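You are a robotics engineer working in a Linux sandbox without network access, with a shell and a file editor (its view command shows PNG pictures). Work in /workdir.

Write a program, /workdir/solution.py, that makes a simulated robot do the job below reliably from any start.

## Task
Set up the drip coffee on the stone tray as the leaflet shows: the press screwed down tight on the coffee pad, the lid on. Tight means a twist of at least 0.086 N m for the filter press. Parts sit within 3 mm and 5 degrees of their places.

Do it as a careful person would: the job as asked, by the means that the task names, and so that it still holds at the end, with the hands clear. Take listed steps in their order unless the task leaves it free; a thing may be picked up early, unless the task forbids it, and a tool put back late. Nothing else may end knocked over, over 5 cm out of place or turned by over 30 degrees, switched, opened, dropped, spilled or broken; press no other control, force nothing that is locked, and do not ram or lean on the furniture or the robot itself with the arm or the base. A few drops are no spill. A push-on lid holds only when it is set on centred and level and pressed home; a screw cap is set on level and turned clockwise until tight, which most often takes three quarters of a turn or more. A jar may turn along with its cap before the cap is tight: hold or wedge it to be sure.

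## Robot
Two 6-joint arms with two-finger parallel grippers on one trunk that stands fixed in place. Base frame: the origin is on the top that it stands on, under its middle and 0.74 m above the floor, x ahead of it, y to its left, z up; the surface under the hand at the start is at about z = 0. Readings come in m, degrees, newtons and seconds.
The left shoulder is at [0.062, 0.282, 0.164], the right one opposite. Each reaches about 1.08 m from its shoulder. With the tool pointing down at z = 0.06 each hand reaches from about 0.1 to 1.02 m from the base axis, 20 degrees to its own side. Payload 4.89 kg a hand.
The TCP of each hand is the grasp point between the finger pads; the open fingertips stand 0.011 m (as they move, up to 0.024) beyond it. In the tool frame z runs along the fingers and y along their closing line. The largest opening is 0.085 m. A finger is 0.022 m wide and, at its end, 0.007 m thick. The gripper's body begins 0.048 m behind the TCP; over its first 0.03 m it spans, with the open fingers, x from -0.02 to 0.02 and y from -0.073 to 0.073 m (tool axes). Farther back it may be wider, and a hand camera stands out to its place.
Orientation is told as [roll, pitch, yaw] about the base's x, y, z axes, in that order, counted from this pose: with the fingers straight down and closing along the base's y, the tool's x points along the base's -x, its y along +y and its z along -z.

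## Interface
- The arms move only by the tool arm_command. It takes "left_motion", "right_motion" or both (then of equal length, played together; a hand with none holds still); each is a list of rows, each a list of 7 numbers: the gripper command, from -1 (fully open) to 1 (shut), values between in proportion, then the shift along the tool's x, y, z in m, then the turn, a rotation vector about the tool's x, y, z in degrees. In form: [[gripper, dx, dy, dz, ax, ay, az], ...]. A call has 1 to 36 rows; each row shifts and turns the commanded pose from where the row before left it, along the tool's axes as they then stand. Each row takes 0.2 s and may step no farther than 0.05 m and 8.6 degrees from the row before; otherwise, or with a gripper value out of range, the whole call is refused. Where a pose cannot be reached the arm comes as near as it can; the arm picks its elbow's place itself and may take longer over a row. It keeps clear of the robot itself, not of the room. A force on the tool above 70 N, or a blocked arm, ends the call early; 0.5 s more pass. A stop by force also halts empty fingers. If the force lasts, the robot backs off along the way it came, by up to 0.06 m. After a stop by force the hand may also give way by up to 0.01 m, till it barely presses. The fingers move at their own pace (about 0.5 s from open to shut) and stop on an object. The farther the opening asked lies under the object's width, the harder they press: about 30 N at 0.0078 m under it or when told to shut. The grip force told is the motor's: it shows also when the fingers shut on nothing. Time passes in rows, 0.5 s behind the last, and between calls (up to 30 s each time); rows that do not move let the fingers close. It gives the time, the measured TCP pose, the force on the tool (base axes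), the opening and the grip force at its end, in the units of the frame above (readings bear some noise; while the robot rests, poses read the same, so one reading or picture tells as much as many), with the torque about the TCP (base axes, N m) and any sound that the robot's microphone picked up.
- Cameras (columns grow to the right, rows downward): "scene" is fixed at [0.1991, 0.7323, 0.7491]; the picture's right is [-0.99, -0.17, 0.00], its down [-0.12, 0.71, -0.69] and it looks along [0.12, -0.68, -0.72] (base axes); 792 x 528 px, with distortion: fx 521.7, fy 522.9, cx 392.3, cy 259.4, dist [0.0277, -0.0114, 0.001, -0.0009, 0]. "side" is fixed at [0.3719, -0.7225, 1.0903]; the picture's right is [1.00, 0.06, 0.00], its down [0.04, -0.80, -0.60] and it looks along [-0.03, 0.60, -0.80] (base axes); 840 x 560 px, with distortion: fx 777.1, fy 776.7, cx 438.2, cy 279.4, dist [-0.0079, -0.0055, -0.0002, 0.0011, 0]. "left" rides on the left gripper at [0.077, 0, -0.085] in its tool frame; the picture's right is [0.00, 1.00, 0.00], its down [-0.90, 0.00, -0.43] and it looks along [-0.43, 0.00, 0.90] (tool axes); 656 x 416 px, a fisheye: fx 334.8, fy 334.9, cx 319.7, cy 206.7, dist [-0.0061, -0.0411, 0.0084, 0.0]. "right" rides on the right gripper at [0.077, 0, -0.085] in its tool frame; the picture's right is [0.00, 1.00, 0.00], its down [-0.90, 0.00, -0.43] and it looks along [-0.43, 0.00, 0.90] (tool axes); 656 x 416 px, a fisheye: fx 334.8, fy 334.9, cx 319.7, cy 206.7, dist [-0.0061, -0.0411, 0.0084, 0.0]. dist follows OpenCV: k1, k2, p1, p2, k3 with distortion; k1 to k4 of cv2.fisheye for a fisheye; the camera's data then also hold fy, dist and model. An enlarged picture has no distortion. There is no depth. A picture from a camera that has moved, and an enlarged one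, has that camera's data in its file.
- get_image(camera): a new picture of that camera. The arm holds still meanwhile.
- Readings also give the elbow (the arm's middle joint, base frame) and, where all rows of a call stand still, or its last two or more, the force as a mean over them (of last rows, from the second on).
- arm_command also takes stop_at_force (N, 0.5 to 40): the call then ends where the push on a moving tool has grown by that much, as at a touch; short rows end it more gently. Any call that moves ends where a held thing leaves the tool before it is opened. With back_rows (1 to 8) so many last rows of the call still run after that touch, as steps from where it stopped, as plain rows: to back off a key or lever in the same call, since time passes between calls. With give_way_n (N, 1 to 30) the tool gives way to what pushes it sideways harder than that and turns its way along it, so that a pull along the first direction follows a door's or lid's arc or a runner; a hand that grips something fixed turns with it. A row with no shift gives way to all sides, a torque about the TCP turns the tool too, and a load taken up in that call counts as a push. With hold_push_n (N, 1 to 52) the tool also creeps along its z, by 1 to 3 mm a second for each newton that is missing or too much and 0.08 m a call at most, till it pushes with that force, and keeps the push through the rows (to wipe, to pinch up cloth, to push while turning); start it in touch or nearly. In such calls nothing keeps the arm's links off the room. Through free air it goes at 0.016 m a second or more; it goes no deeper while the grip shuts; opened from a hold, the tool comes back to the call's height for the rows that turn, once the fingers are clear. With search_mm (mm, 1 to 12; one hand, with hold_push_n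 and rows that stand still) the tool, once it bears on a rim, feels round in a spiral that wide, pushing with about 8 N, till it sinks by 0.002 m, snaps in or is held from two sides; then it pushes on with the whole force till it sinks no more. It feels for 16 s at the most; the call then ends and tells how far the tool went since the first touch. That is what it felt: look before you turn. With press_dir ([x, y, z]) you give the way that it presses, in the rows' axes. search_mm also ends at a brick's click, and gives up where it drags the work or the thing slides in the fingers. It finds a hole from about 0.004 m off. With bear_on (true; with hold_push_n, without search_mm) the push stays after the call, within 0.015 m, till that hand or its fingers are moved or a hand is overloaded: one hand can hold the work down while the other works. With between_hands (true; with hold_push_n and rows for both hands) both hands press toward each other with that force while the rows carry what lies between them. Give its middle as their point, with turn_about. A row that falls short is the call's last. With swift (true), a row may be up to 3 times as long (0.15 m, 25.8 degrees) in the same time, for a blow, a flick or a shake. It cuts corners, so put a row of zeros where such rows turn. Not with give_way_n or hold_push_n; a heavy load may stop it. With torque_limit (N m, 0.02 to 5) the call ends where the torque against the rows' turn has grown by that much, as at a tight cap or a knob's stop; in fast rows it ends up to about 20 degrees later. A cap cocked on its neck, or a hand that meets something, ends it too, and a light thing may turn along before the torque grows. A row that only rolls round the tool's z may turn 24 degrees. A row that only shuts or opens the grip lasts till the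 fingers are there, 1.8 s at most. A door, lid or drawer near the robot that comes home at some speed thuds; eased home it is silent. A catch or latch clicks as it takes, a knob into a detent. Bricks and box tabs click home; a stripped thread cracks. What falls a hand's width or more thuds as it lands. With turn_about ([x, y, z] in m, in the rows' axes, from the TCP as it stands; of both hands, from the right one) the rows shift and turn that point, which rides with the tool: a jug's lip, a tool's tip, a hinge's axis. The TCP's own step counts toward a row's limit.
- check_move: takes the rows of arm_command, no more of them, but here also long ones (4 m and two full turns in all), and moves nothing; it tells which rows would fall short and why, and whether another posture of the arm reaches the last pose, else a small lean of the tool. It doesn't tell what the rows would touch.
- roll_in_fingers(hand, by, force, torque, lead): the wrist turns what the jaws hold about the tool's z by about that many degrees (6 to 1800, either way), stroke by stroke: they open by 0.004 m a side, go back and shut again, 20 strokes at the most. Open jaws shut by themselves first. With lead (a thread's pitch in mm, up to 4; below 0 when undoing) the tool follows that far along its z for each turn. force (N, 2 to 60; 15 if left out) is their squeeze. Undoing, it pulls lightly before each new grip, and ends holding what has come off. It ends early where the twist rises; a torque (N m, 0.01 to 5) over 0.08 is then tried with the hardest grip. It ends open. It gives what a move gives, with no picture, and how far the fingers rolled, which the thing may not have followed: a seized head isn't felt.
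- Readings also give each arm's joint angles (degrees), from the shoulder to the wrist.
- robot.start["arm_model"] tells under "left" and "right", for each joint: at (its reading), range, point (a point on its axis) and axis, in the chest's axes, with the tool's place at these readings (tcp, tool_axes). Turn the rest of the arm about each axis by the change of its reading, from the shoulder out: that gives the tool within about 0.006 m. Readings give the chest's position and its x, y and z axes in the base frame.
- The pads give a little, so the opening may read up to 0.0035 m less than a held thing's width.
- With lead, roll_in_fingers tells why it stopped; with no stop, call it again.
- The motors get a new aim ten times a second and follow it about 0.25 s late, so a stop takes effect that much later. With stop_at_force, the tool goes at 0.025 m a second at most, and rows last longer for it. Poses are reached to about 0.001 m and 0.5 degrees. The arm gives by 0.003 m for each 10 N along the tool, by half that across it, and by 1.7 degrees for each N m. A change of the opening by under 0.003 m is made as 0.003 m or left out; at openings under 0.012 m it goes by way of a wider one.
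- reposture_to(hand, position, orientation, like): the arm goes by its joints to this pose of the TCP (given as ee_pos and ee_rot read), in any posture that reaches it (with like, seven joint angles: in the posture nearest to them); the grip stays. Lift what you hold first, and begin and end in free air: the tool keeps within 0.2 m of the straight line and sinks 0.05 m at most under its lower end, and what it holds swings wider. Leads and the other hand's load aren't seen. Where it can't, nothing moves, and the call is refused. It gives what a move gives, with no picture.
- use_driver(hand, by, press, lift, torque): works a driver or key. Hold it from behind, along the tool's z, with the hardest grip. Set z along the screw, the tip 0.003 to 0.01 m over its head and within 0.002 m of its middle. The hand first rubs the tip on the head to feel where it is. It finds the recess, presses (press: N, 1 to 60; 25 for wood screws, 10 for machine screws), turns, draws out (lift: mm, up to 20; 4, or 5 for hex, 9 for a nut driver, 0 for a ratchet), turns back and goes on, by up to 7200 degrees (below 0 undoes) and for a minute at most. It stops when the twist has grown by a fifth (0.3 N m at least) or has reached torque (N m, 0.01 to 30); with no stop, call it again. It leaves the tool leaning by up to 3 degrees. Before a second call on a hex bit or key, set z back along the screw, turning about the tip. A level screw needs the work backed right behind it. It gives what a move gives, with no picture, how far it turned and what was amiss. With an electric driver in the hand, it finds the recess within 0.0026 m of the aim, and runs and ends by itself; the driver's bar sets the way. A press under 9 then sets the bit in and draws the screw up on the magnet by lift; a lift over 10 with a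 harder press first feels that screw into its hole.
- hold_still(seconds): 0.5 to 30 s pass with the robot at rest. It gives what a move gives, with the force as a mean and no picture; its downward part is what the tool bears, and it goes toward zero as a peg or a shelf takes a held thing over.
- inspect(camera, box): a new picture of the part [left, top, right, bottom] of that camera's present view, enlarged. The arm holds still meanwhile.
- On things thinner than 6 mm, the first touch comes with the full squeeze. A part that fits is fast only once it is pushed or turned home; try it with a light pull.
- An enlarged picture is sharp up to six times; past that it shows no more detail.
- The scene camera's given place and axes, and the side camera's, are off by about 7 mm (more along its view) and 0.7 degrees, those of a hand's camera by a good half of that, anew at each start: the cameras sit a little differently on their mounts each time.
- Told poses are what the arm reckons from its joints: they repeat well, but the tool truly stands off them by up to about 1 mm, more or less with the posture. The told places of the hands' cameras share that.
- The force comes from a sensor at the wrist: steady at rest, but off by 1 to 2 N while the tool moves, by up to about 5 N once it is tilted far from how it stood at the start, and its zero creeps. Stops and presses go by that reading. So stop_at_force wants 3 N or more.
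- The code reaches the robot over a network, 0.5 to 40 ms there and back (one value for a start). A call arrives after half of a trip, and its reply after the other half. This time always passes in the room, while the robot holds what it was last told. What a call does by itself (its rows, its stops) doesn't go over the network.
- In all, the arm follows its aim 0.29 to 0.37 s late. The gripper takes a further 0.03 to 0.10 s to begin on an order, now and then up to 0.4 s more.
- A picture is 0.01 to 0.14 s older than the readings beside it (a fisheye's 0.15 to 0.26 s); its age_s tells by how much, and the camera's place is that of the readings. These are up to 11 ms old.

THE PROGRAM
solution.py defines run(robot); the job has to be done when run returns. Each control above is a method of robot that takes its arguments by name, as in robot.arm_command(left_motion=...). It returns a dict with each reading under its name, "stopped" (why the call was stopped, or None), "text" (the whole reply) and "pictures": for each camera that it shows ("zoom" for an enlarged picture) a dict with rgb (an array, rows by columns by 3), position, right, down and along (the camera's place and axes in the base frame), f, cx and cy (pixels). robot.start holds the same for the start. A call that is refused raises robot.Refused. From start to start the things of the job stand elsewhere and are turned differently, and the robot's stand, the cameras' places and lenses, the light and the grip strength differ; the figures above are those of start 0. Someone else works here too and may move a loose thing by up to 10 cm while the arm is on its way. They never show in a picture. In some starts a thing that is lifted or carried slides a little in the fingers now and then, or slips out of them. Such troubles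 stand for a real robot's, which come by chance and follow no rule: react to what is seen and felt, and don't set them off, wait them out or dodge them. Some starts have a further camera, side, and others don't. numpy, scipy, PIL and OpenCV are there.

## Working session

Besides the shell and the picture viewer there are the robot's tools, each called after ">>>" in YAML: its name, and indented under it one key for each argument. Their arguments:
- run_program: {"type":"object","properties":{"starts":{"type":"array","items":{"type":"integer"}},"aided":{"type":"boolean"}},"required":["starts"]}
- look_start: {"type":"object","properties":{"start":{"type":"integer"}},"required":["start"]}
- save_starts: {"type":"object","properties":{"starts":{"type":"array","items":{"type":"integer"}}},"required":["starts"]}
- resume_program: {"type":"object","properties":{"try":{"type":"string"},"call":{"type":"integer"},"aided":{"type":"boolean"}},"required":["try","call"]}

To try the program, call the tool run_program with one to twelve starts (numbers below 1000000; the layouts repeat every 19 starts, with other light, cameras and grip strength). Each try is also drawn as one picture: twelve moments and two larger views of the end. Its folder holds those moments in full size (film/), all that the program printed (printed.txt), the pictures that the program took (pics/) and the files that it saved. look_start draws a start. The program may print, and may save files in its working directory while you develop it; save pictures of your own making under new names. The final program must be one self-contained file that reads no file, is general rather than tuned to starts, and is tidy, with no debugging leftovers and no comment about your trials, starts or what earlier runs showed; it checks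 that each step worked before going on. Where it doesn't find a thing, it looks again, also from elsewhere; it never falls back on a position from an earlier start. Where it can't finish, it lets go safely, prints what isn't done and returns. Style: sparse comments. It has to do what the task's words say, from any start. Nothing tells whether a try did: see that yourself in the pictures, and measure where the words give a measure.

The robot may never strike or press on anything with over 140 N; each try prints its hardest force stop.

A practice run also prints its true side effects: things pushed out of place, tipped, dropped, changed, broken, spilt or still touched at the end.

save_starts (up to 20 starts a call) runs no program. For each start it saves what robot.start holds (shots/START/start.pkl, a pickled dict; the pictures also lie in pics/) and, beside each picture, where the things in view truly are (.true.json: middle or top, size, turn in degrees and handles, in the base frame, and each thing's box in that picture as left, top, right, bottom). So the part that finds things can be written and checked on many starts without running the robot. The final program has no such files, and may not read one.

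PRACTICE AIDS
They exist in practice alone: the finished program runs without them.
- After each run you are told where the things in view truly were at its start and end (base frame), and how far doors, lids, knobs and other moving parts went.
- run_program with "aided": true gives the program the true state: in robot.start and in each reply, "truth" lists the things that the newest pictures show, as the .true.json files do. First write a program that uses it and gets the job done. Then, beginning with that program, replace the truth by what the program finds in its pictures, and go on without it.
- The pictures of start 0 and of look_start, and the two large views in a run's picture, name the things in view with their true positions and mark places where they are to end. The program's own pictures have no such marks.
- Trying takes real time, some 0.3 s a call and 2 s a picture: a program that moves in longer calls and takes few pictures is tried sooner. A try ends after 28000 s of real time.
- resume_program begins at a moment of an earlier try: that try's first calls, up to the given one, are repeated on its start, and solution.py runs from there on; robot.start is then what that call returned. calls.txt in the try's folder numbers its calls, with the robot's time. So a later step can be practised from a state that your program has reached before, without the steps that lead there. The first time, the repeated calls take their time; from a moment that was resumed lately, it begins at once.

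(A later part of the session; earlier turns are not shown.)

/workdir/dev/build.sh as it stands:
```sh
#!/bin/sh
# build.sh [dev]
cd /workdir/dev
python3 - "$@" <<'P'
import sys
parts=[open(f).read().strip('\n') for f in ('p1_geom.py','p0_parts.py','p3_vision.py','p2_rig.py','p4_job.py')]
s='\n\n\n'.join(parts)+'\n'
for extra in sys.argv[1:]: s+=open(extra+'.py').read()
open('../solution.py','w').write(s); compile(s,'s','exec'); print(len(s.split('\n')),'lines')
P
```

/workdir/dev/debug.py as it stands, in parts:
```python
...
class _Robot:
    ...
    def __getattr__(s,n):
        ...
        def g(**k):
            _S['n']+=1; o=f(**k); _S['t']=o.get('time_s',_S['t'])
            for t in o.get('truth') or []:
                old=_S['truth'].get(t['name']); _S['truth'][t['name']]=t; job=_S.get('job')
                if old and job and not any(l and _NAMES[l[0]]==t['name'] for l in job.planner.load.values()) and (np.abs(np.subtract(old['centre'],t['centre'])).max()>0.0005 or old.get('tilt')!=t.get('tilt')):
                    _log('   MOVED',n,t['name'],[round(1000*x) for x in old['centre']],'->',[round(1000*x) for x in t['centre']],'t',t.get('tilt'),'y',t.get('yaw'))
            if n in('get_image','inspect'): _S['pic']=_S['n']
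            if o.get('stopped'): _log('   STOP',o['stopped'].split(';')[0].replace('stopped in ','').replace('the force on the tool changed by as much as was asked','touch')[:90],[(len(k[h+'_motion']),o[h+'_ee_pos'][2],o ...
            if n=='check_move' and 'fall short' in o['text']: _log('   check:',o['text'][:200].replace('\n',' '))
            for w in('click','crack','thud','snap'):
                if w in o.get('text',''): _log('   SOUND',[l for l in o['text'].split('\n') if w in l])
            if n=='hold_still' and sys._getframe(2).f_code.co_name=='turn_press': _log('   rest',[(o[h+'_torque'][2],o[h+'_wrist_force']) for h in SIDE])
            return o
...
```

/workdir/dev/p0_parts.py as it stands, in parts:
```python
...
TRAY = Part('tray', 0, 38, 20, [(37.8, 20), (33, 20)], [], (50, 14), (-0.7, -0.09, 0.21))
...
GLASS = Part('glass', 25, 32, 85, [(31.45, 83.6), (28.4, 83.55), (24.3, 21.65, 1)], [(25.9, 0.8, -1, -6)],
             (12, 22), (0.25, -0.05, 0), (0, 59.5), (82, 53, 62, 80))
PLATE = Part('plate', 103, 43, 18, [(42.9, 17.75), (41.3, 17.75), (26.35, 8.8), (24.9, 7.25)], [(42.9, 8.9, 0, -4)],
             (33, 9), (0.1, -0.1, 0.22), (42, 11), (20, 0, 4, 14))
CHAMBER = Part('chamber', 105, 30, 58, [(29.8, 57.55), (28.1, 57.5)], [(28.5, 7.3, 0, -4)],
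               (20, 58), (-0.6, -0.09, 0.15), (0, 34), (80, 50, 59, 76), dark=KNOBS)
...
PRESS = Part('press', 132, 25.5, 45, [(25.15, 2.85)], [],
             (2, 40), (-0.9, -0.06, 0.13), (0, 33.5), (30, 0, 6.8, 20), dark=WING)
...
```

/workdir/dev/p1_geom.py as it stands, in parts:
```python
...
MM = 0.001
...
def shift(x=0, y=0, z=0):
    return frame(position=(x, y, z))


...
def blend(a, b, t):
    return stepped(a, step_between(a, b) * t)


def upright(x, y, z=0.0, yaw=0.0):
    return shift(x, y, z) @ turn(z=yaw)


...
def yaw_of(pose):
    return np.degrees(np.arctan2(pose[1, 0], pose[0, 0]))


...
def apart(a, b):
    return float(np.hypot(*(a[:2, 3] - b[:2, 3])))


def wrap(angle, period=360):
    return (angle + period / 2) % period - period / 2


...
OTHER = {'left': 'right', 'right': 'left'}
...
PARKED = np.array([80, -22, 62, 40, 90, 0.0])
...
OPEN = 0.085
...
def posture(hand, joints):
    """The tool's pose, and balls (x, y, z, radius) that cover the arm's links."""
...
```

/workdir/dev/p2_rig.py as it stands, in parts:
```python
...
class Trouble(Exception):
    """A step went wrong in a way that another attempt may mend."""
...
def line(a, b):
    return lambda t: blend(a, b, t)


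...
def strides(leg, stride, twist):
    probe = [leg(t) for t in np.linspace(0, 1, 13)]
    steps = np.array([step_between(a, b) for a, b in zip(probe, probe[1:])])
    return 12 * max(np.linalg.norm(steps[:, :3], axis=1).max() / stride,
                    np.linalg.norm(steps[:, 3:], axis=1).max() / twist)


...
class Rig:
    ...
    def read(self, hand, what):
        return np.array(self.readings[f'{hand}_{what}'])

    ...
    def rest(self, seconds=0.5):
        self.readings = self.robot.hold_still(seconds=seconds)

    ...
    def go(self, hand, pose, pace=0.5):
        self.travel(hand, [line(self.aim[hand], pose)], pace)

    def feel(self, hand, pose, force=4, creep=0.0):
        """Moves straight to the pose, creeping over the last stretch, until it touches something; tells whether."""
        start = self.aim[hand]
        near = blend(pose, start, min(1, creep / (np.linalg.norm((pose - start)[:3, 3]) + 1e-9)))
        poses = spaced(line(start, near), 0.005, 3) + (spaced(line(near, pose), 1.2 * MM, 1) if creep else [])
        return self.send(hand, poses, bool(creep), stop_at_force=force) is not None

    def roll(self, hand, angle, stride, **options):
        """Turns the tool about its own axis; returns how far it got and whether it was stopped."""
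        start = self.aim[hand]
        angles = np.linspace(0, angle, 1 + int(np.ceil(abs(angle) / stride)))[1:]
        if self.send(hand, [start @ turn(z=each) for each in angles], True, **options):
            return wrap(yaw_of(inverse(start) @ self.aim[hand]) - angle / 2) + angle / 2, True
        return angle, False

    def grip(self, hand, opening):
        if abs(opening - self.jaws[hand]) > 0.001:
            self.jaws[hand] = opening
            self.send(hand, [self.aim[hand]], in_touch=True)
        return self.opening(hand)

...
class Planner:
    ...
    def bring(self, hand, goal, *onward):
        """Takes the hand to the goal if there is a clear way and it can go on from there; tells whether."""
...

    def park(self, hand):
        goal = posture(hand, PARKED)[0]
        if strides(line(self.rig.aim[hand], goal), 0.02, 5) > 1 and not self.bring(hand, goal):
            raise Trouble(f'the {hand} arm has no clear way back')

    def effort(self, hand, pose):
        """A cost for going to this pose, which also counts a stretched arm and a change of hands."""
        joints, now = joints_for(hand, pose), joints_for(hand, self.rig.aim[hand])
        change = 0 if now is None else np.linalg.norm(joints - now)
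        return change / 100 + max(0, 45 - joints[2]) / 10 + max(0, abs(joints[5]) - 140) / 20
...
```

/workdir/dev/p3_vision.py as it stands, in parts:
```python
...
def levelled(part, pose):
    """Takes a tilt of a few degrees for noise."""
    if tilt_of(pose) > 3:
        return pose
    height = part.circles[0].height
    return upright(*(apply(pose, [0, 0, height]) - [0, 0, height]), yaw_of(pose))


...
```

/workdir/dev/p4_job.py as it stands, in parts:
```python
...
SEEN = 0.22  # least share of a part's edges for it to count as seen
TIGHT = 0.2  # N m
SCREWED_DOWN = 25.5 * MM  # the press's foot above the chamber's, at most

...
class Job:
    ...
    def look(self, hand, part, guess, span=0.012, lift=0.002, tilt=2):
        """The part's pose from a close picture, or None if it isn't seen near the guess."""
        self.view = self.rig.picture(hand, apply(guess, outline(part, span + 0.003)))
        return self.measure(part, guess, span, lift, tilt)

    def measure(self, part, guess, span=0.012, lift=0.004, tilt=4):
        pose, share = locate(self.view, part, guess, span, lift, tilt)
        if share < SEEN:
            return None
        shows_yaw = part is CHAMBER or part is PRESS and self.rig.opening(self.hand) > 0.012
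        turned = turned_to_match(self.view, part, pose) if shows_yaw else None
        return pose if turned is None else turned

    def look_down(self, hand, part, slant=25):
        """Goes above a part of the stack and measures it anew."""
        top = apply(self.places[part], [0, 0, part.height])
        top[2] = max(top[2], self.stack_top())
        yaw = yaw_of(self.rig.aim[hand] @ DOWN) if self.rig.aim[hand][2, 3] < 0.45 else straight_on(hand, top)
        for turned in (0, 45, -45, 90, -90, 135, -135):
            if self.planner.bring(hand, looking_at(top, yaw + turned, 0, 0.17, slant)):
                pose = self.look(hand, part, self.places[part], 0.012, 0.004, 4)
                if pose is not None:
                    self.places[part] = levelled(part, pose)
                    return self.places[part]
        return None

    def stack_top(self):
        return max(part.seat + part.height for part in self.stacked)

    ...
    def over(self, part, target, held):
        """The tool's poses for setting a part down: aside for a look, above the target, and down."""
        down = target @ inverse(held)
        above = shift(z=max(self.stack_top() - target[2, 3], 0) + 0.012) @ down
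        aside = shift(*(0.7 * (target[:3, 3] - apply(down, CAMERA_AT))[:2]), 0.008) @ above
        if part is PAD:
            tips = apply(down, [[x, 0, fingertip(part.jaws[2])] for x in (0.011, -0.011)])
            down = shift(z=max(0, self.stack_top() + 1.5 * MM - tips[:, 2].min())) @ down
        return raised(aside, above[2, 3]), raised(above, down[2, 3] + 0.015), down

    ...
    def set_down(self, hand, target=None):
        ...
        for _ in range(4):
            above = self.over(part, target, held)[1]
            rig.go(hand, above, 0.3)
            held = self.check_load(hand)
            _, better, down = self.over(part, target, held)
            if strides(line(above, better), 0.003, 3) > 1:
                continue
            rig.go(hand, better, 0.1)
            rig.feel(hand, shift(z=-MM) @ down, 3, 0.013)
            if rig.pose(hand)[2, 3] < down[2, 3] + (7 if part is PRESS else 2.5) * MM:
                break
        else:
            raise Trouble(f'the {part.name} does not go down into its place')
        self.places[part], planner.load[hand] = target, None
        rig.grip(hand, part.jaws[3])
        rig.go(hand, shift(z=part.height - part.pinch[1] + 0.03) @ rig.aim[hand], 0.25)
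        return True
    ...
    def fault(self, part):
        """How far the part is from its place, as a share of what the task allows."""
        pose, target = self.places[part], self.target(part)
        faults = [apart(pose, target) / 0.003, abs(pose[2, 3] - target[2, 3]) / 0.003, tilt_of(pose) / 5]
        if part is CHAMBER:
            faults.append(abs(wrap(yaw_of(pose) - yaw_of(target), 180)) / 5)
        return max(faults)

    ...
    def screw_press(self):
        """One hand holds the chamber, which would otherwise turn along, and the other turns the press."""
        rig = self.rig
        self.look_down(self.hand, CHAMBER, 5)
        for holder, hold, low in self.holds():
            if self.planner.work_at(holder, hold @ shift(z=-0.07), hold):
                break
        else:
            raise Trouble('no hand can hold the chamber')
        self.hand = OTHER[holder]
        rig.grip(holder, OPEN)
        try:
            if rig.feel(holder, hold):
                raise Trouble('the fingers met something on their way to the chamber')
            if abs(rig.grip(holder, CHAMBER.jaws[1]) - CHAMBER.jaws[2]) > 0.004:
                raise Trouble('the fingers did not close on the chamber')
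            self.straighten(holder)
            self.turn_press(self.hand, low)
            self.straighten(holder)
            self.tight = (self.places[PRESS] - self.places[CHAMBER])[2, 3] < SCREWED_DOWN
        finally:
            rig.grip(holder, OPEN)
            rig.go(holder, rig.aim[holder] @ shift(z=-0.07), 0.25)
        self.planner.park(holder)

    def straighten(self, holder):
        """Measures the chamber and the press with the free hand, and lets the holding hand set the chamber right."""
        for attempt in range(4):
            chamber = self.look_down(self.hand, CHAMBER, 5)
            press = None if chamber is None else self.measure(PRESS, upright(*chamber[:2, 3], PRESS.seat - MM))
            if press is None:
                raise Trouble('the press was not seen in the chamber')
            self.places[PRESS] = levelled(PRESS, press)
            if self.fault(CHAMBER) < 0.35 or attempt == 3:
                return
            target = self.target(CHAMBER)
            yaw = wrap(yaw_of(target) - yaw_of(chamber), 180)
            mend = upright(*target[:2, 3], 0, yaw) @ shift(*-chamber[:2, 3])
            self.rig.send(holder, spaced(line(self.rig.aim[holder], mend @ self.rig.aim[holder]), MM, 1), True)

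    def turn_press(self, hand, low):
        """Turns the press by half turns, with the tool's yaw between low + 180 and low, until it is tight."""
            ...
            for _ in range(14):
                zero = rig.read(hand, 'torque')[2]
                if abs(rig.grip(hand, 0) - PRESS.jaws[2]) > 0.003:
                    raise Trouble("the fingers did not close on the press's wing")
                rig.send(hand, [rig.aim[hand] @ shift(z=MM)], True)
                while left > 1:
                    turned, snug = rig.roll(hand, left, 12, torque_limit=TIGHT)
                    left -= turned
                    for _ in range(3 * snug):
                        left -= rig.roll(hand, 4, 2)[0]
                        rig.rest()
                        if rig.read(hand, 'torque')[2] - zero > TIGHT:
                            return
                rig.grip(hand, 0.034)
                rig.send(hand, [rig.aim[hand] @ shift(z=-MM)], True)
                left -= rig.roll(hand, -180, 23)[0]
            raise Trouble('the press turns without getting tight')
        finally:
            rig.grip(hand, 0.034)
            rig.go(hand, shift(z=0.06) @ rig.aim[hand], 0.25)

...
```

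```bash
cd /workdir && python3 - <<'P'
import re
def sub(f,a,b,n=1):
    s=open(f).read(); assert s.count(a)>=1,(f,a); open(f,'w').write(s.replace(a,b))
sub('dev/p2_rig.py','''    def park(self, hand):
        goal = posture(hand, PARKED)[0]
        if strides(line(self.rig.aim[hand], goal), 0.02, 5) > 1 and not self.bring(hand, goal):
            raise Trouble(f'the {hand} arm has no clear way back')
''','''    def park(self, hand):
        """Takes the arm out of the way; if it is boxed in, the other one goes first."""
        def draw_back(each):
            goal = posture(each, PARKED)[0]
            return strides(line(self.rig.aim[each], goal), 0.02, 5) < 1 or self.bring(each, goal)

        if not draw_back(hand) and not (draw_back(OTHER[hand]) and draw_back(hand)):
            raise Trouble(f'the {hand} arm has no clear way back')
''')
J='dev/p4_job.py'
sub(J,"TIGHT = 0.2  # N m\n","TIGHT, FIRM = 0.12, 0.2  # N m: the least twist that is accepted, and the one aimed at\n")
sub(J,"self.stack_top() + 1.5 * MM - tips","self.stack_top() + 2.5 * MM - tips")
sub(J,"rig.feel(hand, shift(z=-MM) @ down, 3, 0.013)","rig.feel(hand, shift(z=-2 * MM) @ down, 3, 0.013)")
sub(J,'''                    for _ in range(3 * snug):
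                        left -= rig.roll(hand, 4, 2)[0]
                        rig.rest()
                        if rig.read(hand, 'torque')[2] - zero > TIGHT:
                            return
''','''                    for needed in (FIRM, FIRM, FIRM, TIGHT) * snug:
                        left -= rig.roll(hand, 4, 2)[0]
                        rig.rest()
                        if rig.read(hand, 'torque')[2] - zero > needed:
                            return
''')
sub(J,'''            self.tight = (self.places[PRESS] - self.places[CHAMBER])[2, 3] < SCREWED_DOWN
        finally:
            rig.grip(holder, OPEN)
            rig.go(holder, rig.aim[holder] @ shift(z=-0.07), 0.25)
        self.planner.park(holder)
''','''        finally:
            rig.grip(holder, OPEN)
            rig.go(holder, rig.aim[holder] @ shift(z=-0.07), 0.25)
        self.look_inside()
        if (self.places[PRESS] - self.places[CHAMBER])[2, 3] > SCREWED_DOWN:
            raise Trouble('the press did not go down on the pad')
        if self.fault(CHAMBER) > 0.85:
            raise Trouble('the chamber has shifted')
        self.tight = True

    def look_inside(self):
        """Measures the chamber, the press in it and the plate under it."""
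        chamber = self.look_down(self.hand, CHAMBER, 5, PLATE.radius)
        press = None if chamber is None else self.measure(PRESS, upright(*chamber[:2, 3], PRESS.seat - MM))
        if press is None:
            raise Trouble('the press was not seen in the chamber')
        self.places[PRESS] = levelled(PRESS, press)
        plate = self.measure(PLATE, self.places[PLATE], 0.005, 0.001, 1)
        if plate is not None:
            self.places[PLATE] = levelled(PLATE, plate)
''')
sub(J,'''        """Measures the chamber and the press with the free hand, and lets the holding hand set the chamber right."""
        for attempt in range(4):
            chamber = self.look_down(self.hand, CHAMBER, 5)
            press = None if chamber is None else self.measure(PRESS, upright(*chamber[:2, 3], PRESS.seat - MM))
            if press is None:
                raise Trouble('the press was not seen in the chamber')
            self.places[PRESS] = levelled(PRESS, press)
            if self.fault(CHAMBER) < 0.35 or attempt == 3:
                return
            target = self.target(CHAMBER)
            yaw = wrap(yaw_of(target) - yaw_of(chamber), 180)
            mend = upright(*target[:2, 3], 0, yaw) @ shift(*-chamber[:2, 3])
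''','''        """The free hand looks, and the holding hand sets the chamber right."""
        axis = blend(self.places[TRAY], upright(*self.places[GLASS][:3, 3], yaw_of(self.places[TRAY])), 0.5)
        for attempt in range(4):
            self.look_inside()
            chamber = self.places[CHAMBER]
            yaw = wrap(yaw_of(axis) - yaw_of(chamber), 180)
            if apart(chamber, axis) < MM and abs(yaw) < 1.5 or attempt == 3:
                return
            mend = upright(*axis[:2, 3], 0, yaw) @ shift(*-chamber[:2, 3])
''')
sub(J,"self.look_down(self.hand, CHAMBER, 5, PLATE.radius)","self.look_down(self.hand, CHAMBER, 5, 0.018)")
sub(J,"def look_down(self, hand, part, slant=25):","def look_down(self, hand, part, slant=25, span=0.012):")
sub(J,"pose = self.look(hand, part, self.places[part], 0.012, 0.004, 4)","pose = self.look(hand, part, self.places[part], span, 0.004, 4)")
sub('dev/debug.py',"max()>0.0005 or old.get('tilt')!=t.get('tilt'))","max()>0.0015 or abs((old.get('tilt') or 0)-(t.get('tilt') or 0))>1)")
P
dev/build.sh debug
```

```text
1476 lines
```

>>> run_program:
  starts: [22,25,27,29,30,31,32,33,34,35,36,37]
  aided: true

```text
start 22: the program ran to its end; ended at 352 s after 261 calls; force stops 0; side effects: none; picture: runs/017_start22/film.png
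truly, at the start (base frame, m): stone tray middle [0.335, 0.016, 0.01], turned -78.0 degrees; warming bowl middle [0.354, 0.246, 0.025], turned -109.0 degrees; coffee glass middle [0.143, -0.063, 0.043], turned -176.0 degrees; filter plate middle [0.441, 0.407, 0.009], turned -102.0 degrees; filter chamber middle [0.268, -0.229, 0.029], turned -110.0 degrees; coffee pad middle [0.481, -0.066, 0.007], turned -73.0 degrees; filter lid middle [0.466, -0.147, 0.019], turned 83.0 degrees; filter press middle [0.193, 0.058, 0.023], turned 46.0 degrees; leaflet middle [0.635, 0.014, 0.133], turned -92.0 degrees
truly, at the end (base frame, m): stone tray middle [0.335, 0.016, 0.01], turned -78.0 degrees; warming bowl middle [0.335, 0.015, 0.039], turned -128.0 degrees; coffee glass middle [0.031, -0.202, 0.029], turned -4.0 degrees; filter plate middle [0.441, 0.407, 0.009], turned -102.0 degrees; filter chamber middle [0.27, -0.233, 0.029], turned -112.0 degrees; coffee pad middle [0.481, -0.066, 0.007], turned -73.0 degrees; filter lid middle [0.466, -0.147, 0.019], turned 83.0 degrees; filter press middle [0.193, 0.058, 0.023], turned 46.0 degrees
the part slipped out of the left hand
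the glass was not found; not done: glass, plate, chamber, pad, press, lid

start 25: the program ran to its end; ended at 647 s after 471 calls; force stops 0; side effects: none; picture: runs/017_start25/film.png
truly, at the start (base frame, m): stone tray middle [0.391, 0.293, 0.01], turned -152.0 degrees; warming bowl middle [0.116, 0.201, 0.025], turned 47.0 degrees; coffee glass middle [0.448, -0.025, 0.043], turned -70.0 degrees; filter plate middle [0.425, 0.487, 0.009], turned -61.0 degrees; filter chamber middle [0.315, -0.239, 0.029], turned -94.0 degrees; coffee pad middle [0.221, 0.389, 0.007], turned 177.0 degrees; filter lid middle [0.335, 0.084, 0.019], turned -167.0 degrees; filter press middle [0.232, 0.127, 0.023], turned -5.0 degrees; leaflet middle [0.649, 0.105, 0.133], turned -89.0 degrees
truly, at the end (base frame, m): stone tray middle [0.391, 0.293, 0.01], turned -152.0 degrees; warming bowl middle [0.39, 0.293, 0.039], turned 75.0 degrees; coffee glass middle [0.391, 0.293, 0.068], turned -24.0 degrees; filter plate middle [0.391, 0.293, 0.112], turned -92.0 degrees; filter chamber middle [0.391, 0.293, 0.134], turned 27.0 degrees; coffee pad middle [0.391, 0.294, 0.122], turned -175.0 degrees; filter lid middle [0.391, 0.294, 0.175], turned -139.0 degrees; filter press middle [0.391, 0.293, 0.152], turned -17.0 degrees
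the part slipped out of the left hand
the part slipped out of the left hand
the part slipped out of the right hand
the drip coffee is set up

start 27: the program ran to its end; ended at 676 s after 507 calls; force stops 0; side effects: none; picture: runs/017_start27/film.png
truly, at the start (base frame, m): stone tray middle [0.35, 0.087, 0.01], turned -92.0 degrees; warming bowl middle [0.434, 0.3, 0.025], turned 163.0 degrees; coffee glass middle [0.38, -0.129, 0.043], turned -12.0 degrees; filter plate middle [0.207, 0.497, 0.009], turned -95.0 degrees; filter chamber middle [0.491, -0.197, 0.029], turned 96.0 degrees; coffee pad middle [0.137, 0.252, 0.007], turned 41.0 degrees; filter lid middle [0.218, -0.127, 0.019], turned -178.0 degrees; filter press middle [0.207, 0.094, 0.023], turned 100.0 degrees; leaflet middle [0.636, 0.121, 0.133], turned -87.0 degrees
truly, at the end (base frame, m): stone tray middle [0.35, 0.087, 0.01], turned -92.0 degrees; warming bowl middle [0.351, 0.087, 0.039], turned 132.0 degrees; coffee glass middle [0.351, 0.087, 0.068], turned 2.0 degrees; filter plate middle [0.352, 0.087, 0.112], turned 149.0 degrees; filter chamber middle [0.351, 0.087, 0.134], turned 88.0 degrees; coffee pad middle [0.352, 0.088, 0.122], turned 4.0 degrees; filter lid middle [0.351, 0.087, 0.175], turned -170.0 degrees; filter press middle [0.351, 0.087, 0.152], turned 86.0 degrees
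the plate did not come to rest in its place
the glass has shifted
the drip coffee is set up

start 29: the program ran to its end; ended at 640 s after 481 calls; force stops 0; side effects: none; picture: runs/017_start29/film.png
truly, at the start (base frame, m): stone tray middle [0.253, 0.189, 0.01], turned -166.0 degrees; warming bowl middle [0.366, 0.357, 0.025], turned -178.0 degrees; coffee glass middle [0.429, 0.184, 0.043], turned 52.0 degrees; filter plate middle [0.357, 0.496, 0.009], turned -65.0 degrees; filter chamber middle [0.309, -0.096, 0.029], turned -33.0 degrees; coffee pad middle [0.186, 0.364, 0.007], turned -59.0 degrees; filter lid middle [0.221, 0.009, 0.019], turned 91.0 degrees; filter press middle [0.454, 0.072, 0.023], turned -179.0 degrees; leaflet middle [0.641, 0.235, 0.133], turned -91.0 degrees
truly, at the end (base frame, m): stone tray middle [0.253, 0.189, 0.01], turned -166.0 degrees; warming bowl middle [0.253, 0.189, 0.039], turned 156.0 degrees; coffee glass middle [0.253, 0.189, 0.068], turned 46.0 degrees; filter plate middle [0.253, 0.189, 0.112], turned -131.0 degrees; filter chamber middle [0.253, 0.19, 0.134], turned 14.0 degrees; coffee pad middle [0.252, 0.19, 0.122], turned -67.0 degrees; filter lid middle [0.221, 0.009, 0.019], turned 91.0 degrees; filter press middle [0.253, 0.19, 0.155], turned -166.0 degrees
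the left arm stopped: it fell short
the left arm stopped: it fell short
the left arm stopped: it fell short
the left arm stopped: it fell short
no hand can get at the press
the left arm stopped: it fell short
no hand can get at the press
the screwing failed too often; not done: lid

start 30: the program ran to its end; ended at 611 s after 459 calls; force stops 0; side effects: none; picture: runs/017_start30/film.png
truly, at the start (base frame, m): stone tray middle [0.352, 0.162, 0.01], turned 89.0 degrees; warming bowl middle [0.347, 0.373, 0.025], turned 138.0 degrees; coffee glass middle [0.334, -0.151, 0.043], turned -169.0 degrees; filter plate middle [0.348, 0.529, 0.009], turned -169.0 degrees; filter chamber middle [0.281, -0.011, 0.029], turned -79.0 degrees; coffee pad middle [0.181, 0.153, 0.007], turned -126.0 degrees; filter lid middle [0.164, -0.153, 0.019], turned 58.0 degrees; filter press middle [0.115, 0.065, 0.023], turned 137.0 degrees; leaflet middle [0.612, 0.198, 0.133], turned -83.0 degrees
truly, at the end (base frame, m): stone tray middle [0.352, 0.162, 0.01], turned 89.0 degrees; warming bowl middle [0.353, 0.163, 0.039], turned 128.0 degrees; coffee glass middle [0.353, 0.162, 0.068], turned -139.0 degrees; filter plate middle [0.352, 0.162, 0.112], turned 121.0 degrees; filter chamber middle [0.353, 0.162, 0.134], turned -91.0 degrees; coffee pad middle [0.354, 0.161, 0.122], turned -124.0 degrees; filter lid middle [0.164, -0.153, 0.019], turned 58.0 degrees; filter press middle [0.353, 0.162, 0.152], turned 166.0 degrees; leaflet middle [0.612, 0.198, 0.133], turned -83.0 degrees
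the bowl is not between the fingers
the left arm has no clear way back
the left arm has no clear way back
the left arm has no clear way back
the left arm has no clear way back
the left arm has no clear way back
the left arm has no clear way back
the left arm has no clear way back
the lid failed too often; not done: lid

start 31: the program ran to its end; ended at 614 s after 438 calls; force stops 0; side effects: none; picture: runs/017_start31/film.png
truly, at the start (base frame, m): stone tray middle [0.364, 0.164, 0.01], turned -88.0 degrees; warming bowl middle [0.537, 0.36, 0.025], turned 167.0 degrees; coffee glass middle [0.36, -0.056, 0.043], turned -122.0 degrees; filter plate middle [0.159, 0.247, 0.009], turned -112.0 degrees; filter chamber middle [0.418, -0.27, 0.029], turned -4.0 degrees; coffee pad middle [0.378, 0.425, 0.007], turned 44.0 degrees; filter lid middle [0.19, 0.102, 0.019], turned 122.0 degrees; filter press middle [0.154, -0.171, 0.023], turned 128.0 degrees; leaflet middle [0.589, -0.009, 0.133], turned -86.0 degrees
truly, at the end (base frame, m): stone tray middle [0.364, 0.164, 0.01], turned -88.0 degrees; warming bowl middle [0.364, 0.163, 0.039], turned 144.0 degrees; coffee glass middle [0.363, 0.164, 0.068], turned -91.0 degrees; filter plate middle [0.363, 0.164, 0.112], turned -140.0 degrees; filter chamber middle [0.363, 0.164, 0.134], turned 92.0 degrees; coffee pad middle [0.363, 0.164, 0.122], turned -7.0 degrees; filter lid middle [0.364, 0.165, 0.175], turned 114.0 degrees; filter press middle [0.363, 0.164, 0.152], turned 167.0 degrees
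the fingers met something on their way to the bowl
the drip coffee is set up

start 32: the program ran to its end; ended at 694 s after 494 calls; force stops 3, the hardest at 226 N; side effects: none; picture: runs/017_start32/film.png
truly, at the start (base frame, m): stone tray middle [0.359, 0.167, 0.01], turned 3.0 degrees; warming bowl middle [0.468, 0.486, 0.025], turned -62.0 degrees; coffee glass middle [0.488, 0.018, 0.043], turned 122.0 degrees; filter plate middle [0.29, 0.351, 0.009], turned -21.0 degrees; filter chamber middle [0.411, -0.156, 0.029], turned 85.0 degrees; coffee pad middle [0.113, 0.242, 0.007], turned 52.0 degrees; filter lid middle [0.38, -0.035, 0.019], turned 137.0 degrees; filter press middle [0.195, 0.155, 0.023], turned -34.0 degrees; leaflet middle [0.652, 0.107, 0.133], turned -90.0 degrees
truly, at the end (base frame, m): stone tray middle [0.359, 0.167, 0.01], turned 3.0 degrees; warming bowl middle [0.359, 0.168, 0.039], turned -98.0 degrees; coffee glass middle [0.363, 0.168, 0.07], turned 117.0 degrees; filter plate middle [0.482, 0.218, 0.012], turned -123.0 degrees; filter chamber middle [0.486, 0.219, 0.034], turned -119.0 degrees; coffee pad middle [0.485, 0.218, 0.022], turned -89.0 degrees; filter lid middle [0.38, -0.035, 0.019], turned 137.0 degrees; filter press middle [0.488, 0.219, 0.052], turned -159.0 degrees; leaflet middle [0.683, 0.095, 0.133], turned -90.0 degrees
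the plate is not between the fingers
the left arm stopped: stopped in row 1 (left hand): the force on the tool passed its limit at 116 N (the readings are from after the stop); the commanded pose is now the measured one
the right arm stopped: stopped in row 3 (left hand): the arm was blocked (forearm on the other arm); the commanded pose is now the measured one
the left arm has no clear way back
the left arm has no clear way back
the left arm has no clear way back
the left arm has no clear way back
the left arm has no clear way back
the screwing failed too often; not done: lid

start 33: the program ran to its end; ended at 728 s after 524 calls; force stops 0; side effects: none; picture: runs/017_start33/film.png
truly, at the start (base frame, m): stone tray middle [0.381, 0.138, 0.01], turned -124.0 degrees; warming bowl middle [0.394, 0.359, 0.025], turned -59.0 degrees; coffee glass middle [0.331, -0.099, 0.043], turned -150.0 degrees; filter plate middle [0.193, 0.004, 0.009], turned -87.0 degrees; filter chamber middle [0.295, -0.255, 0.029], turned -61.0 degrees; coffee pad middle [0.198, 0.359, 0.007], turned -39.0 degrees; filter lid middle [0.057, -0.097, 0.019], turned -163.0 degrees; filter press middle [0.428, -0.087, 0.023], turned 151.0 degrees; leaflet middle [0.609, 0.124, 0.133], turned -90.0 degrees
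truly, at the end (base frame, m): stone tray middle [0.381, 0.138, 0.01], turned -124.0 degrees; warming bowl middle [0.381, 0.138, 0.039], turned -82.0 degrees; coffee glass middle [0.381, 0.138, 0.068], turned -114.0 degrees; filter plate middle [0.381, 0.138, 0.112], turned -75.0 degrees; filter chamber middle [0.381, 0.138, 0.134], turned 51.0 degrees; coffee pad middle [0.38, 0.139, 0.122], turned -67.0 degrees; filter lid middle [0.164, -0.021, 0.017], turned 54.0 degrees; filter press middle [0.381, 0.138, 0.152], turned 148.0 degrees
the press is not between the fingers
the part slipped out of the right hand
the lid is not between the fingers
the lid is not between the fingers
the lid is not between the fingers
the lid is not between the fingers
the lid is not between the fingers
the fingers met something on their way to the lid
the lid failed too often; not done: lid

start 34: the program ran to its end; ended at 761 s after 486 calls; force stops 0; side effects: none; picture: runs/017_start34/film.png
truly, at the start (base frame, m): stone tray middle [0.365, 0.006, 0.01], turned -173.0 degrees; warming bowl middle [0.356, 0.24, 0.025], turned -82.0 degrees; coffee glass middle [0.324, -0.198, 0.043], turned 42.0 degrees; filter plate middle [0.138, 0.248, 0.009], turned -25.0 degrees; filter chamber middle [0.163, -0.134, 0.029], turned 99.0 degrees; coffee pad middle [0.267, 0.133, 0.007], turned -1.0 degrees; filter lid middle [0.485, -0.242, 0.019], turned -96.0 degrees; filter press middle [0.139, 0.008, 0.023], turned 164.0 degrees; leaflet middle [0.634, 0.04, 0.133], turned -87.0 degrees
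truly, at the end (base frame, m): stone tray middle [0.365, 0.006, 0.01], turned -173.0 degrees; warming bowl middle [0.366, 0.006, 0.039], turned -94.0 degrees; coffee glass middle [0.364, 0.005, 0.068], turned 61.0 degrees; filter plate middle [0.364, 0.005, 0.112], turned -37.0 degrees; filter chamber middle [0.364, 0.006, 0.134], turned 7.0 degrees; coffee pad middle [0.364, 0.007, 0.122], turned 159.0 degrees; filter lid middle [0.485, -0.242, 0.019], turned -96.0 degrees; filter press middle [0.364, 0.006, 0.152], turned -37.0 degrees; leaflet middle [0.672, 0.059, 0.133], turned -87.0 degrees
the plate is not between the fingers
the right arm stopped: it fell short
the right arm has no clear way back
the right arm has no clear way back
the right arm has no clear way back
the right arm has no clear way back
the right arm has no clear way back
the right arm has no clear way back
the screwing failed too often; not done: lid

start 35: the program ran to its end; ended at 714 s after 490 calls; force stops 0; side effects: none; picture: runs/017_start35/film.png
truly, at the start (base frame, m): stone tray middle [0.355, -0.123, 0.01], turned -11.0 degrees; warming bowl middle [0.138, 0.233, 0.025], turned 10.0 degrees; coffee glass middle [0.114, -0.119, 0.043], turned -60.0 degrees; filter plate middle [0.164, 0.038, 0.009], turned 104.0 degrees; filter chamber middle [0.208, -0.325, 0.029], turned 73.0 degrees; coffee pad middle [0.422, -0.268, 0.007], turned 116.0 degrees; filter lid middle [0.419, -0.398, 0.019], turned 176.0 degrees; filter press middle [0.298, -0.382, 0.023], turned 66.0 degrees; leaflet middle [0.619, -0.17, 0.133], turned -92.0 degrees
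truly, at the end (base frame, m): stone tray middle [0.355, -0.123, 0.01], turned -11.0 degrees; warming bowl middle [0.354, -0.123, 0.039], turned -3.0 degrees; coffee glass middle [0.355, -0.123, 0.068], turned -26.0 degrees; filter plate middle [0.355, -0.123, 0.112], turned 117.0 degrees; filter chamber middle [0.355, -0.123, 0.134], turned 172.0 degrees; coffee pad middle [0.356, -0.123, 0.122], turned 122.0 degrees; filter lid middle [0.355, -0.122, 0.175], turned -140.0 degrees; filter press middle [0.355, -0.123, 0.152], turned 62.0 degrees
the chamber has shifted
the drip coffee is set up

start 36: the program ran to its end; ended at 556 s after 417 calls; force stops 0; side effects: none; picture: runs/017_start36/film.png
truly, at the start (base frame, m): stone tray middle [0.328, 0.123, 0.01], turned -89.0 degrees; warming bowl middle [0.332, 0.363, 0.025], turned 87.0 degrees; coffee glass middle [0.153, 0.183, 0.043], turned -157.0 degrees; filter plate middle [0.246, 0.542, 0.009], turned 46.0 degrees; filter chamber middle [0.356, -0.132, 0.029], turned 146.0 degrees; coffee pad middle [0.173, 0.345, 0.007], turned -156.0 degrees; filter lid middle [0.246, -0.11, 0.019], turned -90.0 degrees; filter press middle [0.472, 0.153, 0.023], turned -28.0 degrees; leaflet middle [0.637, 0.185, 0.133], turned -94.0 degrees
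truly, at the end (base frame, m): stone tray middle [0.328, 0.123, 0.01], turned -89.0 degrees; warming bowl middle [0.327, 0.123, 0.039], turned 52.0 degrees; coffee glass middle [0.327, 0.123, 0.068], turned -146.0 degrees; filter plate middle [0.327, 0.123, 0.112], turned -45.0 degrees; filter chamber middle [0.327, 0.124, 0.134], turned 91.0 degrees; coffee pad middle [0.326, 0.124, 0.122], turned -156.0 degrees; filter lid middle [0.327, 0.124, 0.175], turned -79.0 degrees; filter press middle [0.327, 0.124, 0.152], turned -29.0 degrees
the drip coffee is set up

start 37: the program ran to its end; ended at 531 s after 401 calls; force stops 0; side effects: none; picture: runs/017_start37/film.png
truly, at the start (base frame, m): stone tray middle [0.341, 0.186, 0.01], turned -90.0 degrees; warming bowl middle [0.176, 0.251, 0.025], turned 146.0 degrees; coffee glass middle [0.401, -0.097, 0.043], turned -17.0 degrees; filter plate middle [0.372, 0.502, 0.009], turned 72.0 degrees; filter chamber middle [0.15, 0.084, 0.029], turned -32.0 degrees; coffee pad middle [0.462, 0.21, 0.007], turned 162.0 degrees; filter lid middle [0.29, -0.128, 0.019], turned -115.0 degrees; filter press middle [0.3, -0.028, 0.023], turned 35.0 degrees; leaflet middle [0.639, 0.224, 0.133], turned -93.0 degrees
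truly, at the end (base frame, m): stone tray middle [0.341, 0.186, 0.01], turned -90.0 degrees; warming bowl middle [0.34, 0.186, 0.039], turned 157.0 degrees; coffee glass middle [0.341, 0.187, 0.068], turned 14.0 degrees; filter plate middle [0.342, 0.187, 0.112], turned 0.0 degrees; filter chamber middle [0.342, 0.187, 0.134], turned 91.0 degrees; coffee pad middle [0.342, 0.187, 0.122], turned 145.0 degrees; filter lid middle [0.343, 0.187, 0.175], turned -85.0 degrees; filter press middle [0.342, 0.187, 0.152], turned 69.0 degrees
the drip coffee is set up
```

```bash
cd /workdir; sed -n '/==== screw_press/,$p' runs/017_start32/log.txt | cut -c1-190 | head -40
```

```text
[368  498.9] ==== screw_press 
[371  500.2] look look_down r chamber (359.7 166.7 105.1 y2.2 t0.5) [0.55] true(360 166 105 y2 t0)
[371  500.2] holds 9 left z=[ 0.9606  0.0364 -0.2756] x=[-0.2754 -0.0104 -0.9613] low -105 
[379  521.7] grip l 0.0500 -> 0.0591 F30.5 f[0.2 0.  2.5] 
[384  532.2] look look_down r chamber (360.5 166.1 104.8 y13.4 t0.7) [0.65] true(361 166 105 y2 t0)
[384  532.2] look look_inside r press (360.6 166.7 132.4 y-33.1 t1.4) [0.93] true(361 166 132 y-37 t0)
[384  532.2] look look_inside r plate (359.8 167.0 103.2 y-17.5 t0.2) [0.34] true(360 166 103 y-32 t0)
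[389  537.8] look look_down r chamber (358.9 165.6 104.8 y-8.4 t1.0) [0.61] true(360 166 105 y-9 t0)
[389  537.8] look look_inside r press (359.5 166.1 132.3 y-48.7 t0.6) [0.93] true(360 166 132 y-48 t0)
[389  537.8] look look_inside r plate (359.8 166.8 103.0 y-17.5 t0.2) [0.28] true(360 166 103 y-33 t0)
[394  543.5] look look_down r chamber (359.8 165.8 105.3 y-8.4 t0.5) [0.64] true(360 166 105 y2 t0)
[394  543.5] look look_inside r press (359.9 166.2 132.7 y-36.4 t0.6) [0.93] true(360 166 133 y-37 t0)
[394  543.5] look look_inside r plate (359.6 166.4 103.1 y-17.5 t0.1) [0.33] true(360 166 103 y-33 t0)
[399  549.2] look look_down r chamber (359.6 164.8 105.1 y68.1 t0.8) [0.67] true(360 165 105 y13 t0)
[399  549.2] look look_inside r press (359.7 165.5 132.4 y-25.9 t0.4) [0.93] true(360 165 132 y-27 t0)
[399  549.2] look look_inside r plate (359.3 166.1 103.2 y-17.5 t1.5) [0.32] true(360 166 103 y-33 t0)
[404  558.4] grip r 0.0000 -> 0.0067 F30.5 f[0.5 0.4 0.8] 
[410  566.8] grip r 0.0000 -> 0.0067 F30.9 f[0.  0.6 0.5] 
[416  576.9] grip r 0.0000 -> 0.0067 F31.1 f[-0.7  0.7  0.3] 
[422  586.9] grip r 0.0000 -> 0.0067 F30.9 f[-0.1 -0.2  1.6] 
[428  597.0] grip r 0.0000 -> 0.0067 F31.1 f[ 0.1 -0.1  1.7] 
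[434  607.0] grip r 0.0000 -> 0.0067 F30.4 f[0.7 0.7 0.3] 
[440  617.1] grip r 0.0000 -> 0.0067 F30.6 f[ 0.5 -0.5  1.6] 
[442  620.5]    STOP row 11 (right hand): the torque grew by the amount asked [(15, 0.1893, [0.6, 1.7, 2.0])]
[444  622.6]    rest [(-0.23, [0.5, 0.0, 4.6]), (0.26, [0.7, 1.1, 0.9])]
[446  626.2] turn_press  
[450  629.0] look look_down r chamber (359.0 165.3 104.8 y68.1 t0.6) [0.63] true(360 165 105 y12 t0)
[450  629.0] look look_inside r press (359.4 165.0 129.2 y-28.8 t0.5) [0.95] true(360 165 129 y-28 t0)
[450  629.0] look look_inside r plate (359.7 165.9 102.9 y-17.5 t0.4) [0.33] true(360 166 103 y-32 t0)
[456  646.4] look look_down r chamber (360.0 164.7 104.6 y-9.7 t0.4) [0.62] true(361 164 105 y-9 t0)
[456  646.4] look look_inside r press (360.3 164.6 129.0 y-49.9 t1.2) [0.93] true(361 164 129 y-49 t0)
[456  646.4] look look_inside r plate (360.2 165.3 102.8 y-17.5 t0.7) [0.35] true(360 165 103 y-33 t0)
[457  650.6]    MOVED arm_command filter chamber [361, 164, 134] -> [359, 165, 134] t 0 y 3.0
[457  650.6]    MOVED arm_command coffee pad [361, 165, 122] -> [359, 166, 122] t 0 y 33.0
[457  650.6]    MOVED arm_command filter press [361, 164, 152] -> [359, 165, 152] t 0 y -37.0
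[461  652.5] look look_down r chamber (359.2 165.0 104.7 y-9.7 t0.4) [0.64] true(359 165 105 y3 t0)
[461  652.5] look look_inside r press (359.0 165.2 129.3 y-36.6 t0.3) [0.95] true(359 165 129 y-37 t0)
[461  652.5] look look_inside r plate (359.6 165.8 103.2 y-17.5 t1.3) [0.34] true(360 165 103 y-33 t0)
[466  658.7] look look_down r chamber (358.8 165.7 104.8 y-9.7 t0.8) [0.64] true(359 165 105 y15 t0)
[466  658.7] look look_inside r press (359.2 165.3 129.3 y-24.8 t0.2) [0.95] true(359 165 129 y-25 t0)
```

View /workdir/runs/017_start32/film.png

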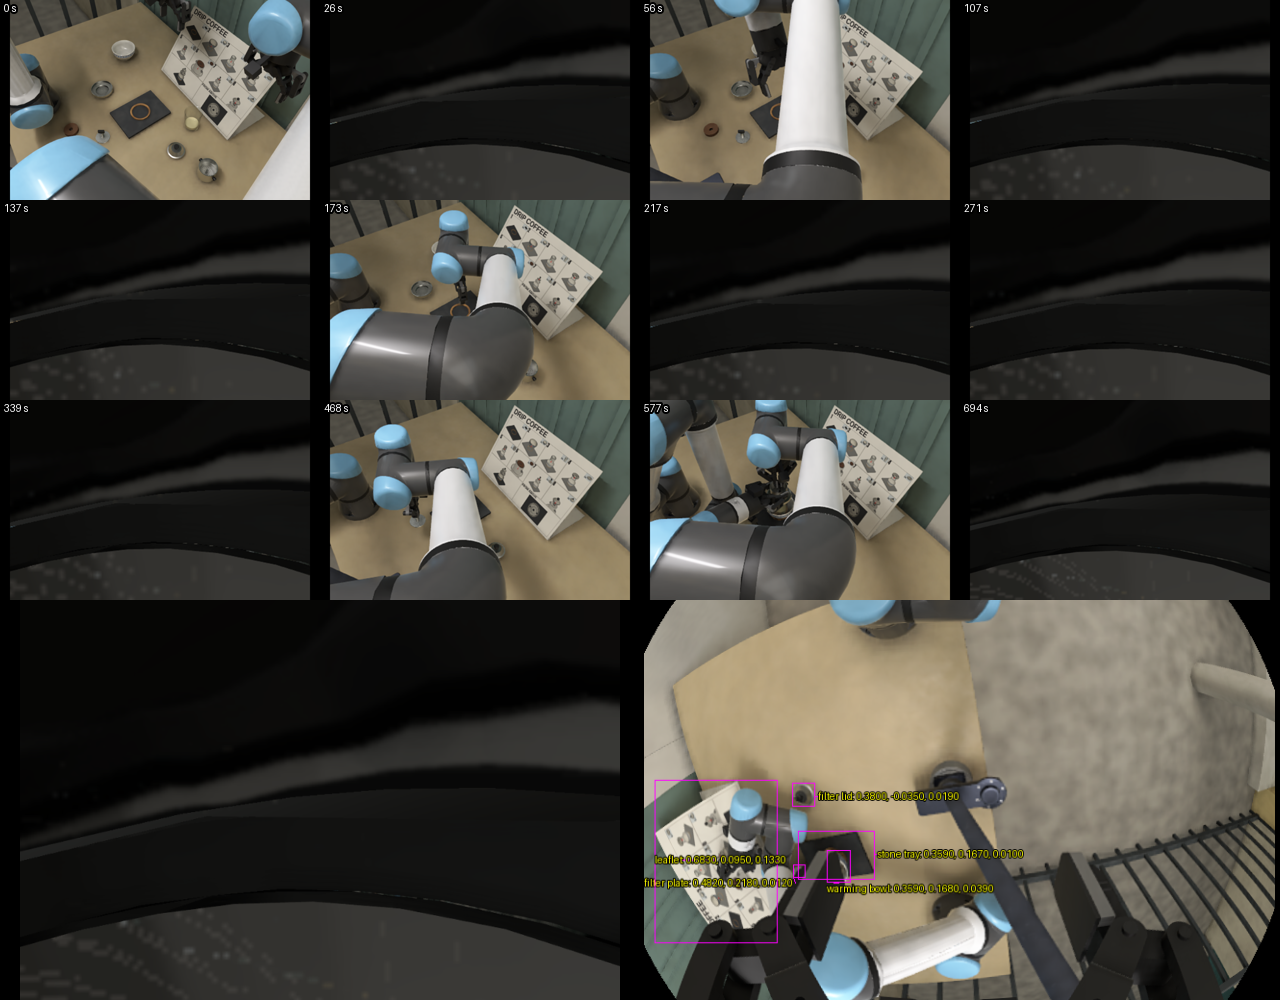

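```bash
cd /workdir && sed -n '/==== screw_press/,$p' runs/017_start32/log.txt | cut -c1-210 | sed -n '41,80p'
```

```text
[466  658.7] look look_inside r plate (360.0 165.5 103.1 y-17.5 t0.7) [0.31] true(360 165 103 y-32 t0)
[468  661.4]    STOP row 1 (left hand): the force on the tool passed its limit at 116 N (the readings are from  [(10, 0.1416, [14.0, -9.5, -6.6])]
[468  661.4] screw_press TROUBLE the left arm stopped: stopped in row 1 (left hand): the force on the tool passed its limit at 116 N (the readings are from after the stop); the commanded pose is now the measure
[469  663.0]    MOVED arm_command coffee glass [360, 165, 68] -> [360, 163, 68] t 0 y 124.0
[469  663.0]    MOVED arm_command filter plate [359, 166, 112] -> [482, 218, 12] t 7 y -123.0
[469  663.0]    MOVED arm_command filter chamber [360, 165, 134] -> [485, 219, 34] t 7 y -119.0
[469  663.0]    MOVED arm_command coffee pad [360, 166, 122] -> [484, 218, 22] t 7 y -89.0
[469  663.0]    MOVED arm_command filter press [360, 165, 152] -> [488, 219, 52] t 7 y -159.0
[469  663.0]    STOP row 1 (left hand): the force on the tool passed its limit at 226 N (the readings are from  [(22, 0.1536, [115.5, -80.2, 48.5])]
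[470  664.7]    MOVED arm_command coffee glass [360, 163, 68] -> [364, 167, 70] t 55 y 117.0
[470  664.7]    STOP row 1 (left hand): the arm was blocked (forearm on something outside) [(1, 0.2627, [20.4, -9.7, 3.5])]
[471  665.2]    STOP row 1 (right hand): the arm was blocked (hand on the other arm) [(1, 0.2546, [46.7, -24.0, -23.6])]
[471  665.2] recover  
[471  665.2] ==== screw_press 
[471  665.2] bring no way right (414.1 135.9 261.4 y-28.0 t0.0) 
[471  665.2] bring no way right (418.7 183.2 261.4 y17.0 t0.0) 
[471  665.2] bring no way right (377.4 105.6 261.4 y-73.0 t0.0) 
[471  665.2] bring no way right (388.4 220.0 261.4 y62.0 t0.0) 
[471  665.2] bring no way right (330.0 110.2 261.4 y-118.0 t0.0) 
[471  665.2] bring no way right (341.0 224.5 261.4 y107.0 t0.0) 
[471  665.2] bring no way right (299.7 146.9 261.4 y-163.0 t0.0) 
[471  665.2] holds 11 right z=[ 0.9475 -0.1622 -0.2756] x=[-0.2717  0.0465 -0.9613] low -180 
[471  665.2] bring no way left (-38.0 207.0 616.3 y-80.0 t0.0) 
[473  666.6]    MOVED arm_command leaflet [652, 107, 133] -> [661, 110, 133] t 0 y -91.0
[473  666.6]    STOP row 3 (left hand): the arm was blocked (forearm on the other arm) [(3, 0.268, [15.2, -16.2, 8.9])]
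[473  666.6] bring TROUBLE the right arm stopped: stopped in row 3 (left hand): the arm was blocked (forearm on the other arm); the commanded pose is now the measured one
[473  666.6] screw_press TROUBLE the right arm stopped: stopped in row 3 (left hand): the arm was blocked (forearm on the other arm); the commanded pose is now the measured one
[474  667.1]    MOVED arm_command leaflet [661, 110, 133] -> [684, 99, 133] t 0 y -90.0
[474  667.1]    STOP row 1 (left hand): the force on the tool passed its limit at 126 N (the readings are from  [(21, 0.1174, [43.4, -7.9, 22.2])]
[476  670.5] recover  
[476  670.5] ==== screw_press 
[476  670.5] bring no way right (413.4 134.6 261.4 y-29.3 t0.0) 
[476  670.5] bring no way right (419.1 181.9 261.4 y15.7 t0.0) 
[476  670.5] bring no way right (376.0 105.2 261.4 y-74.3 t0.0) 
[476  670.5] bring no way right (389.6 219.3 261.4 y60.7 t0.0) 
[476  670.5] bring no way right (328.8 110.8 261.4 y-119.3 t0.0) 
[476  670.5] bring no way right (342.4 224.9 261.4 y105.7 t0.0) 
[476  670.5] bring no way right (299.3 148.2 261.4 y-164.3 t0.0) 
[476  670.5] holds 11 right z=[ 0.9475 -0.1622 -0.2756] x=[-0.2717  0.0465 -0.9613] low -180 
[476  670.5] bring no way left (-38.0 207.0 616.3 y-80.0 t0.0) 
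```

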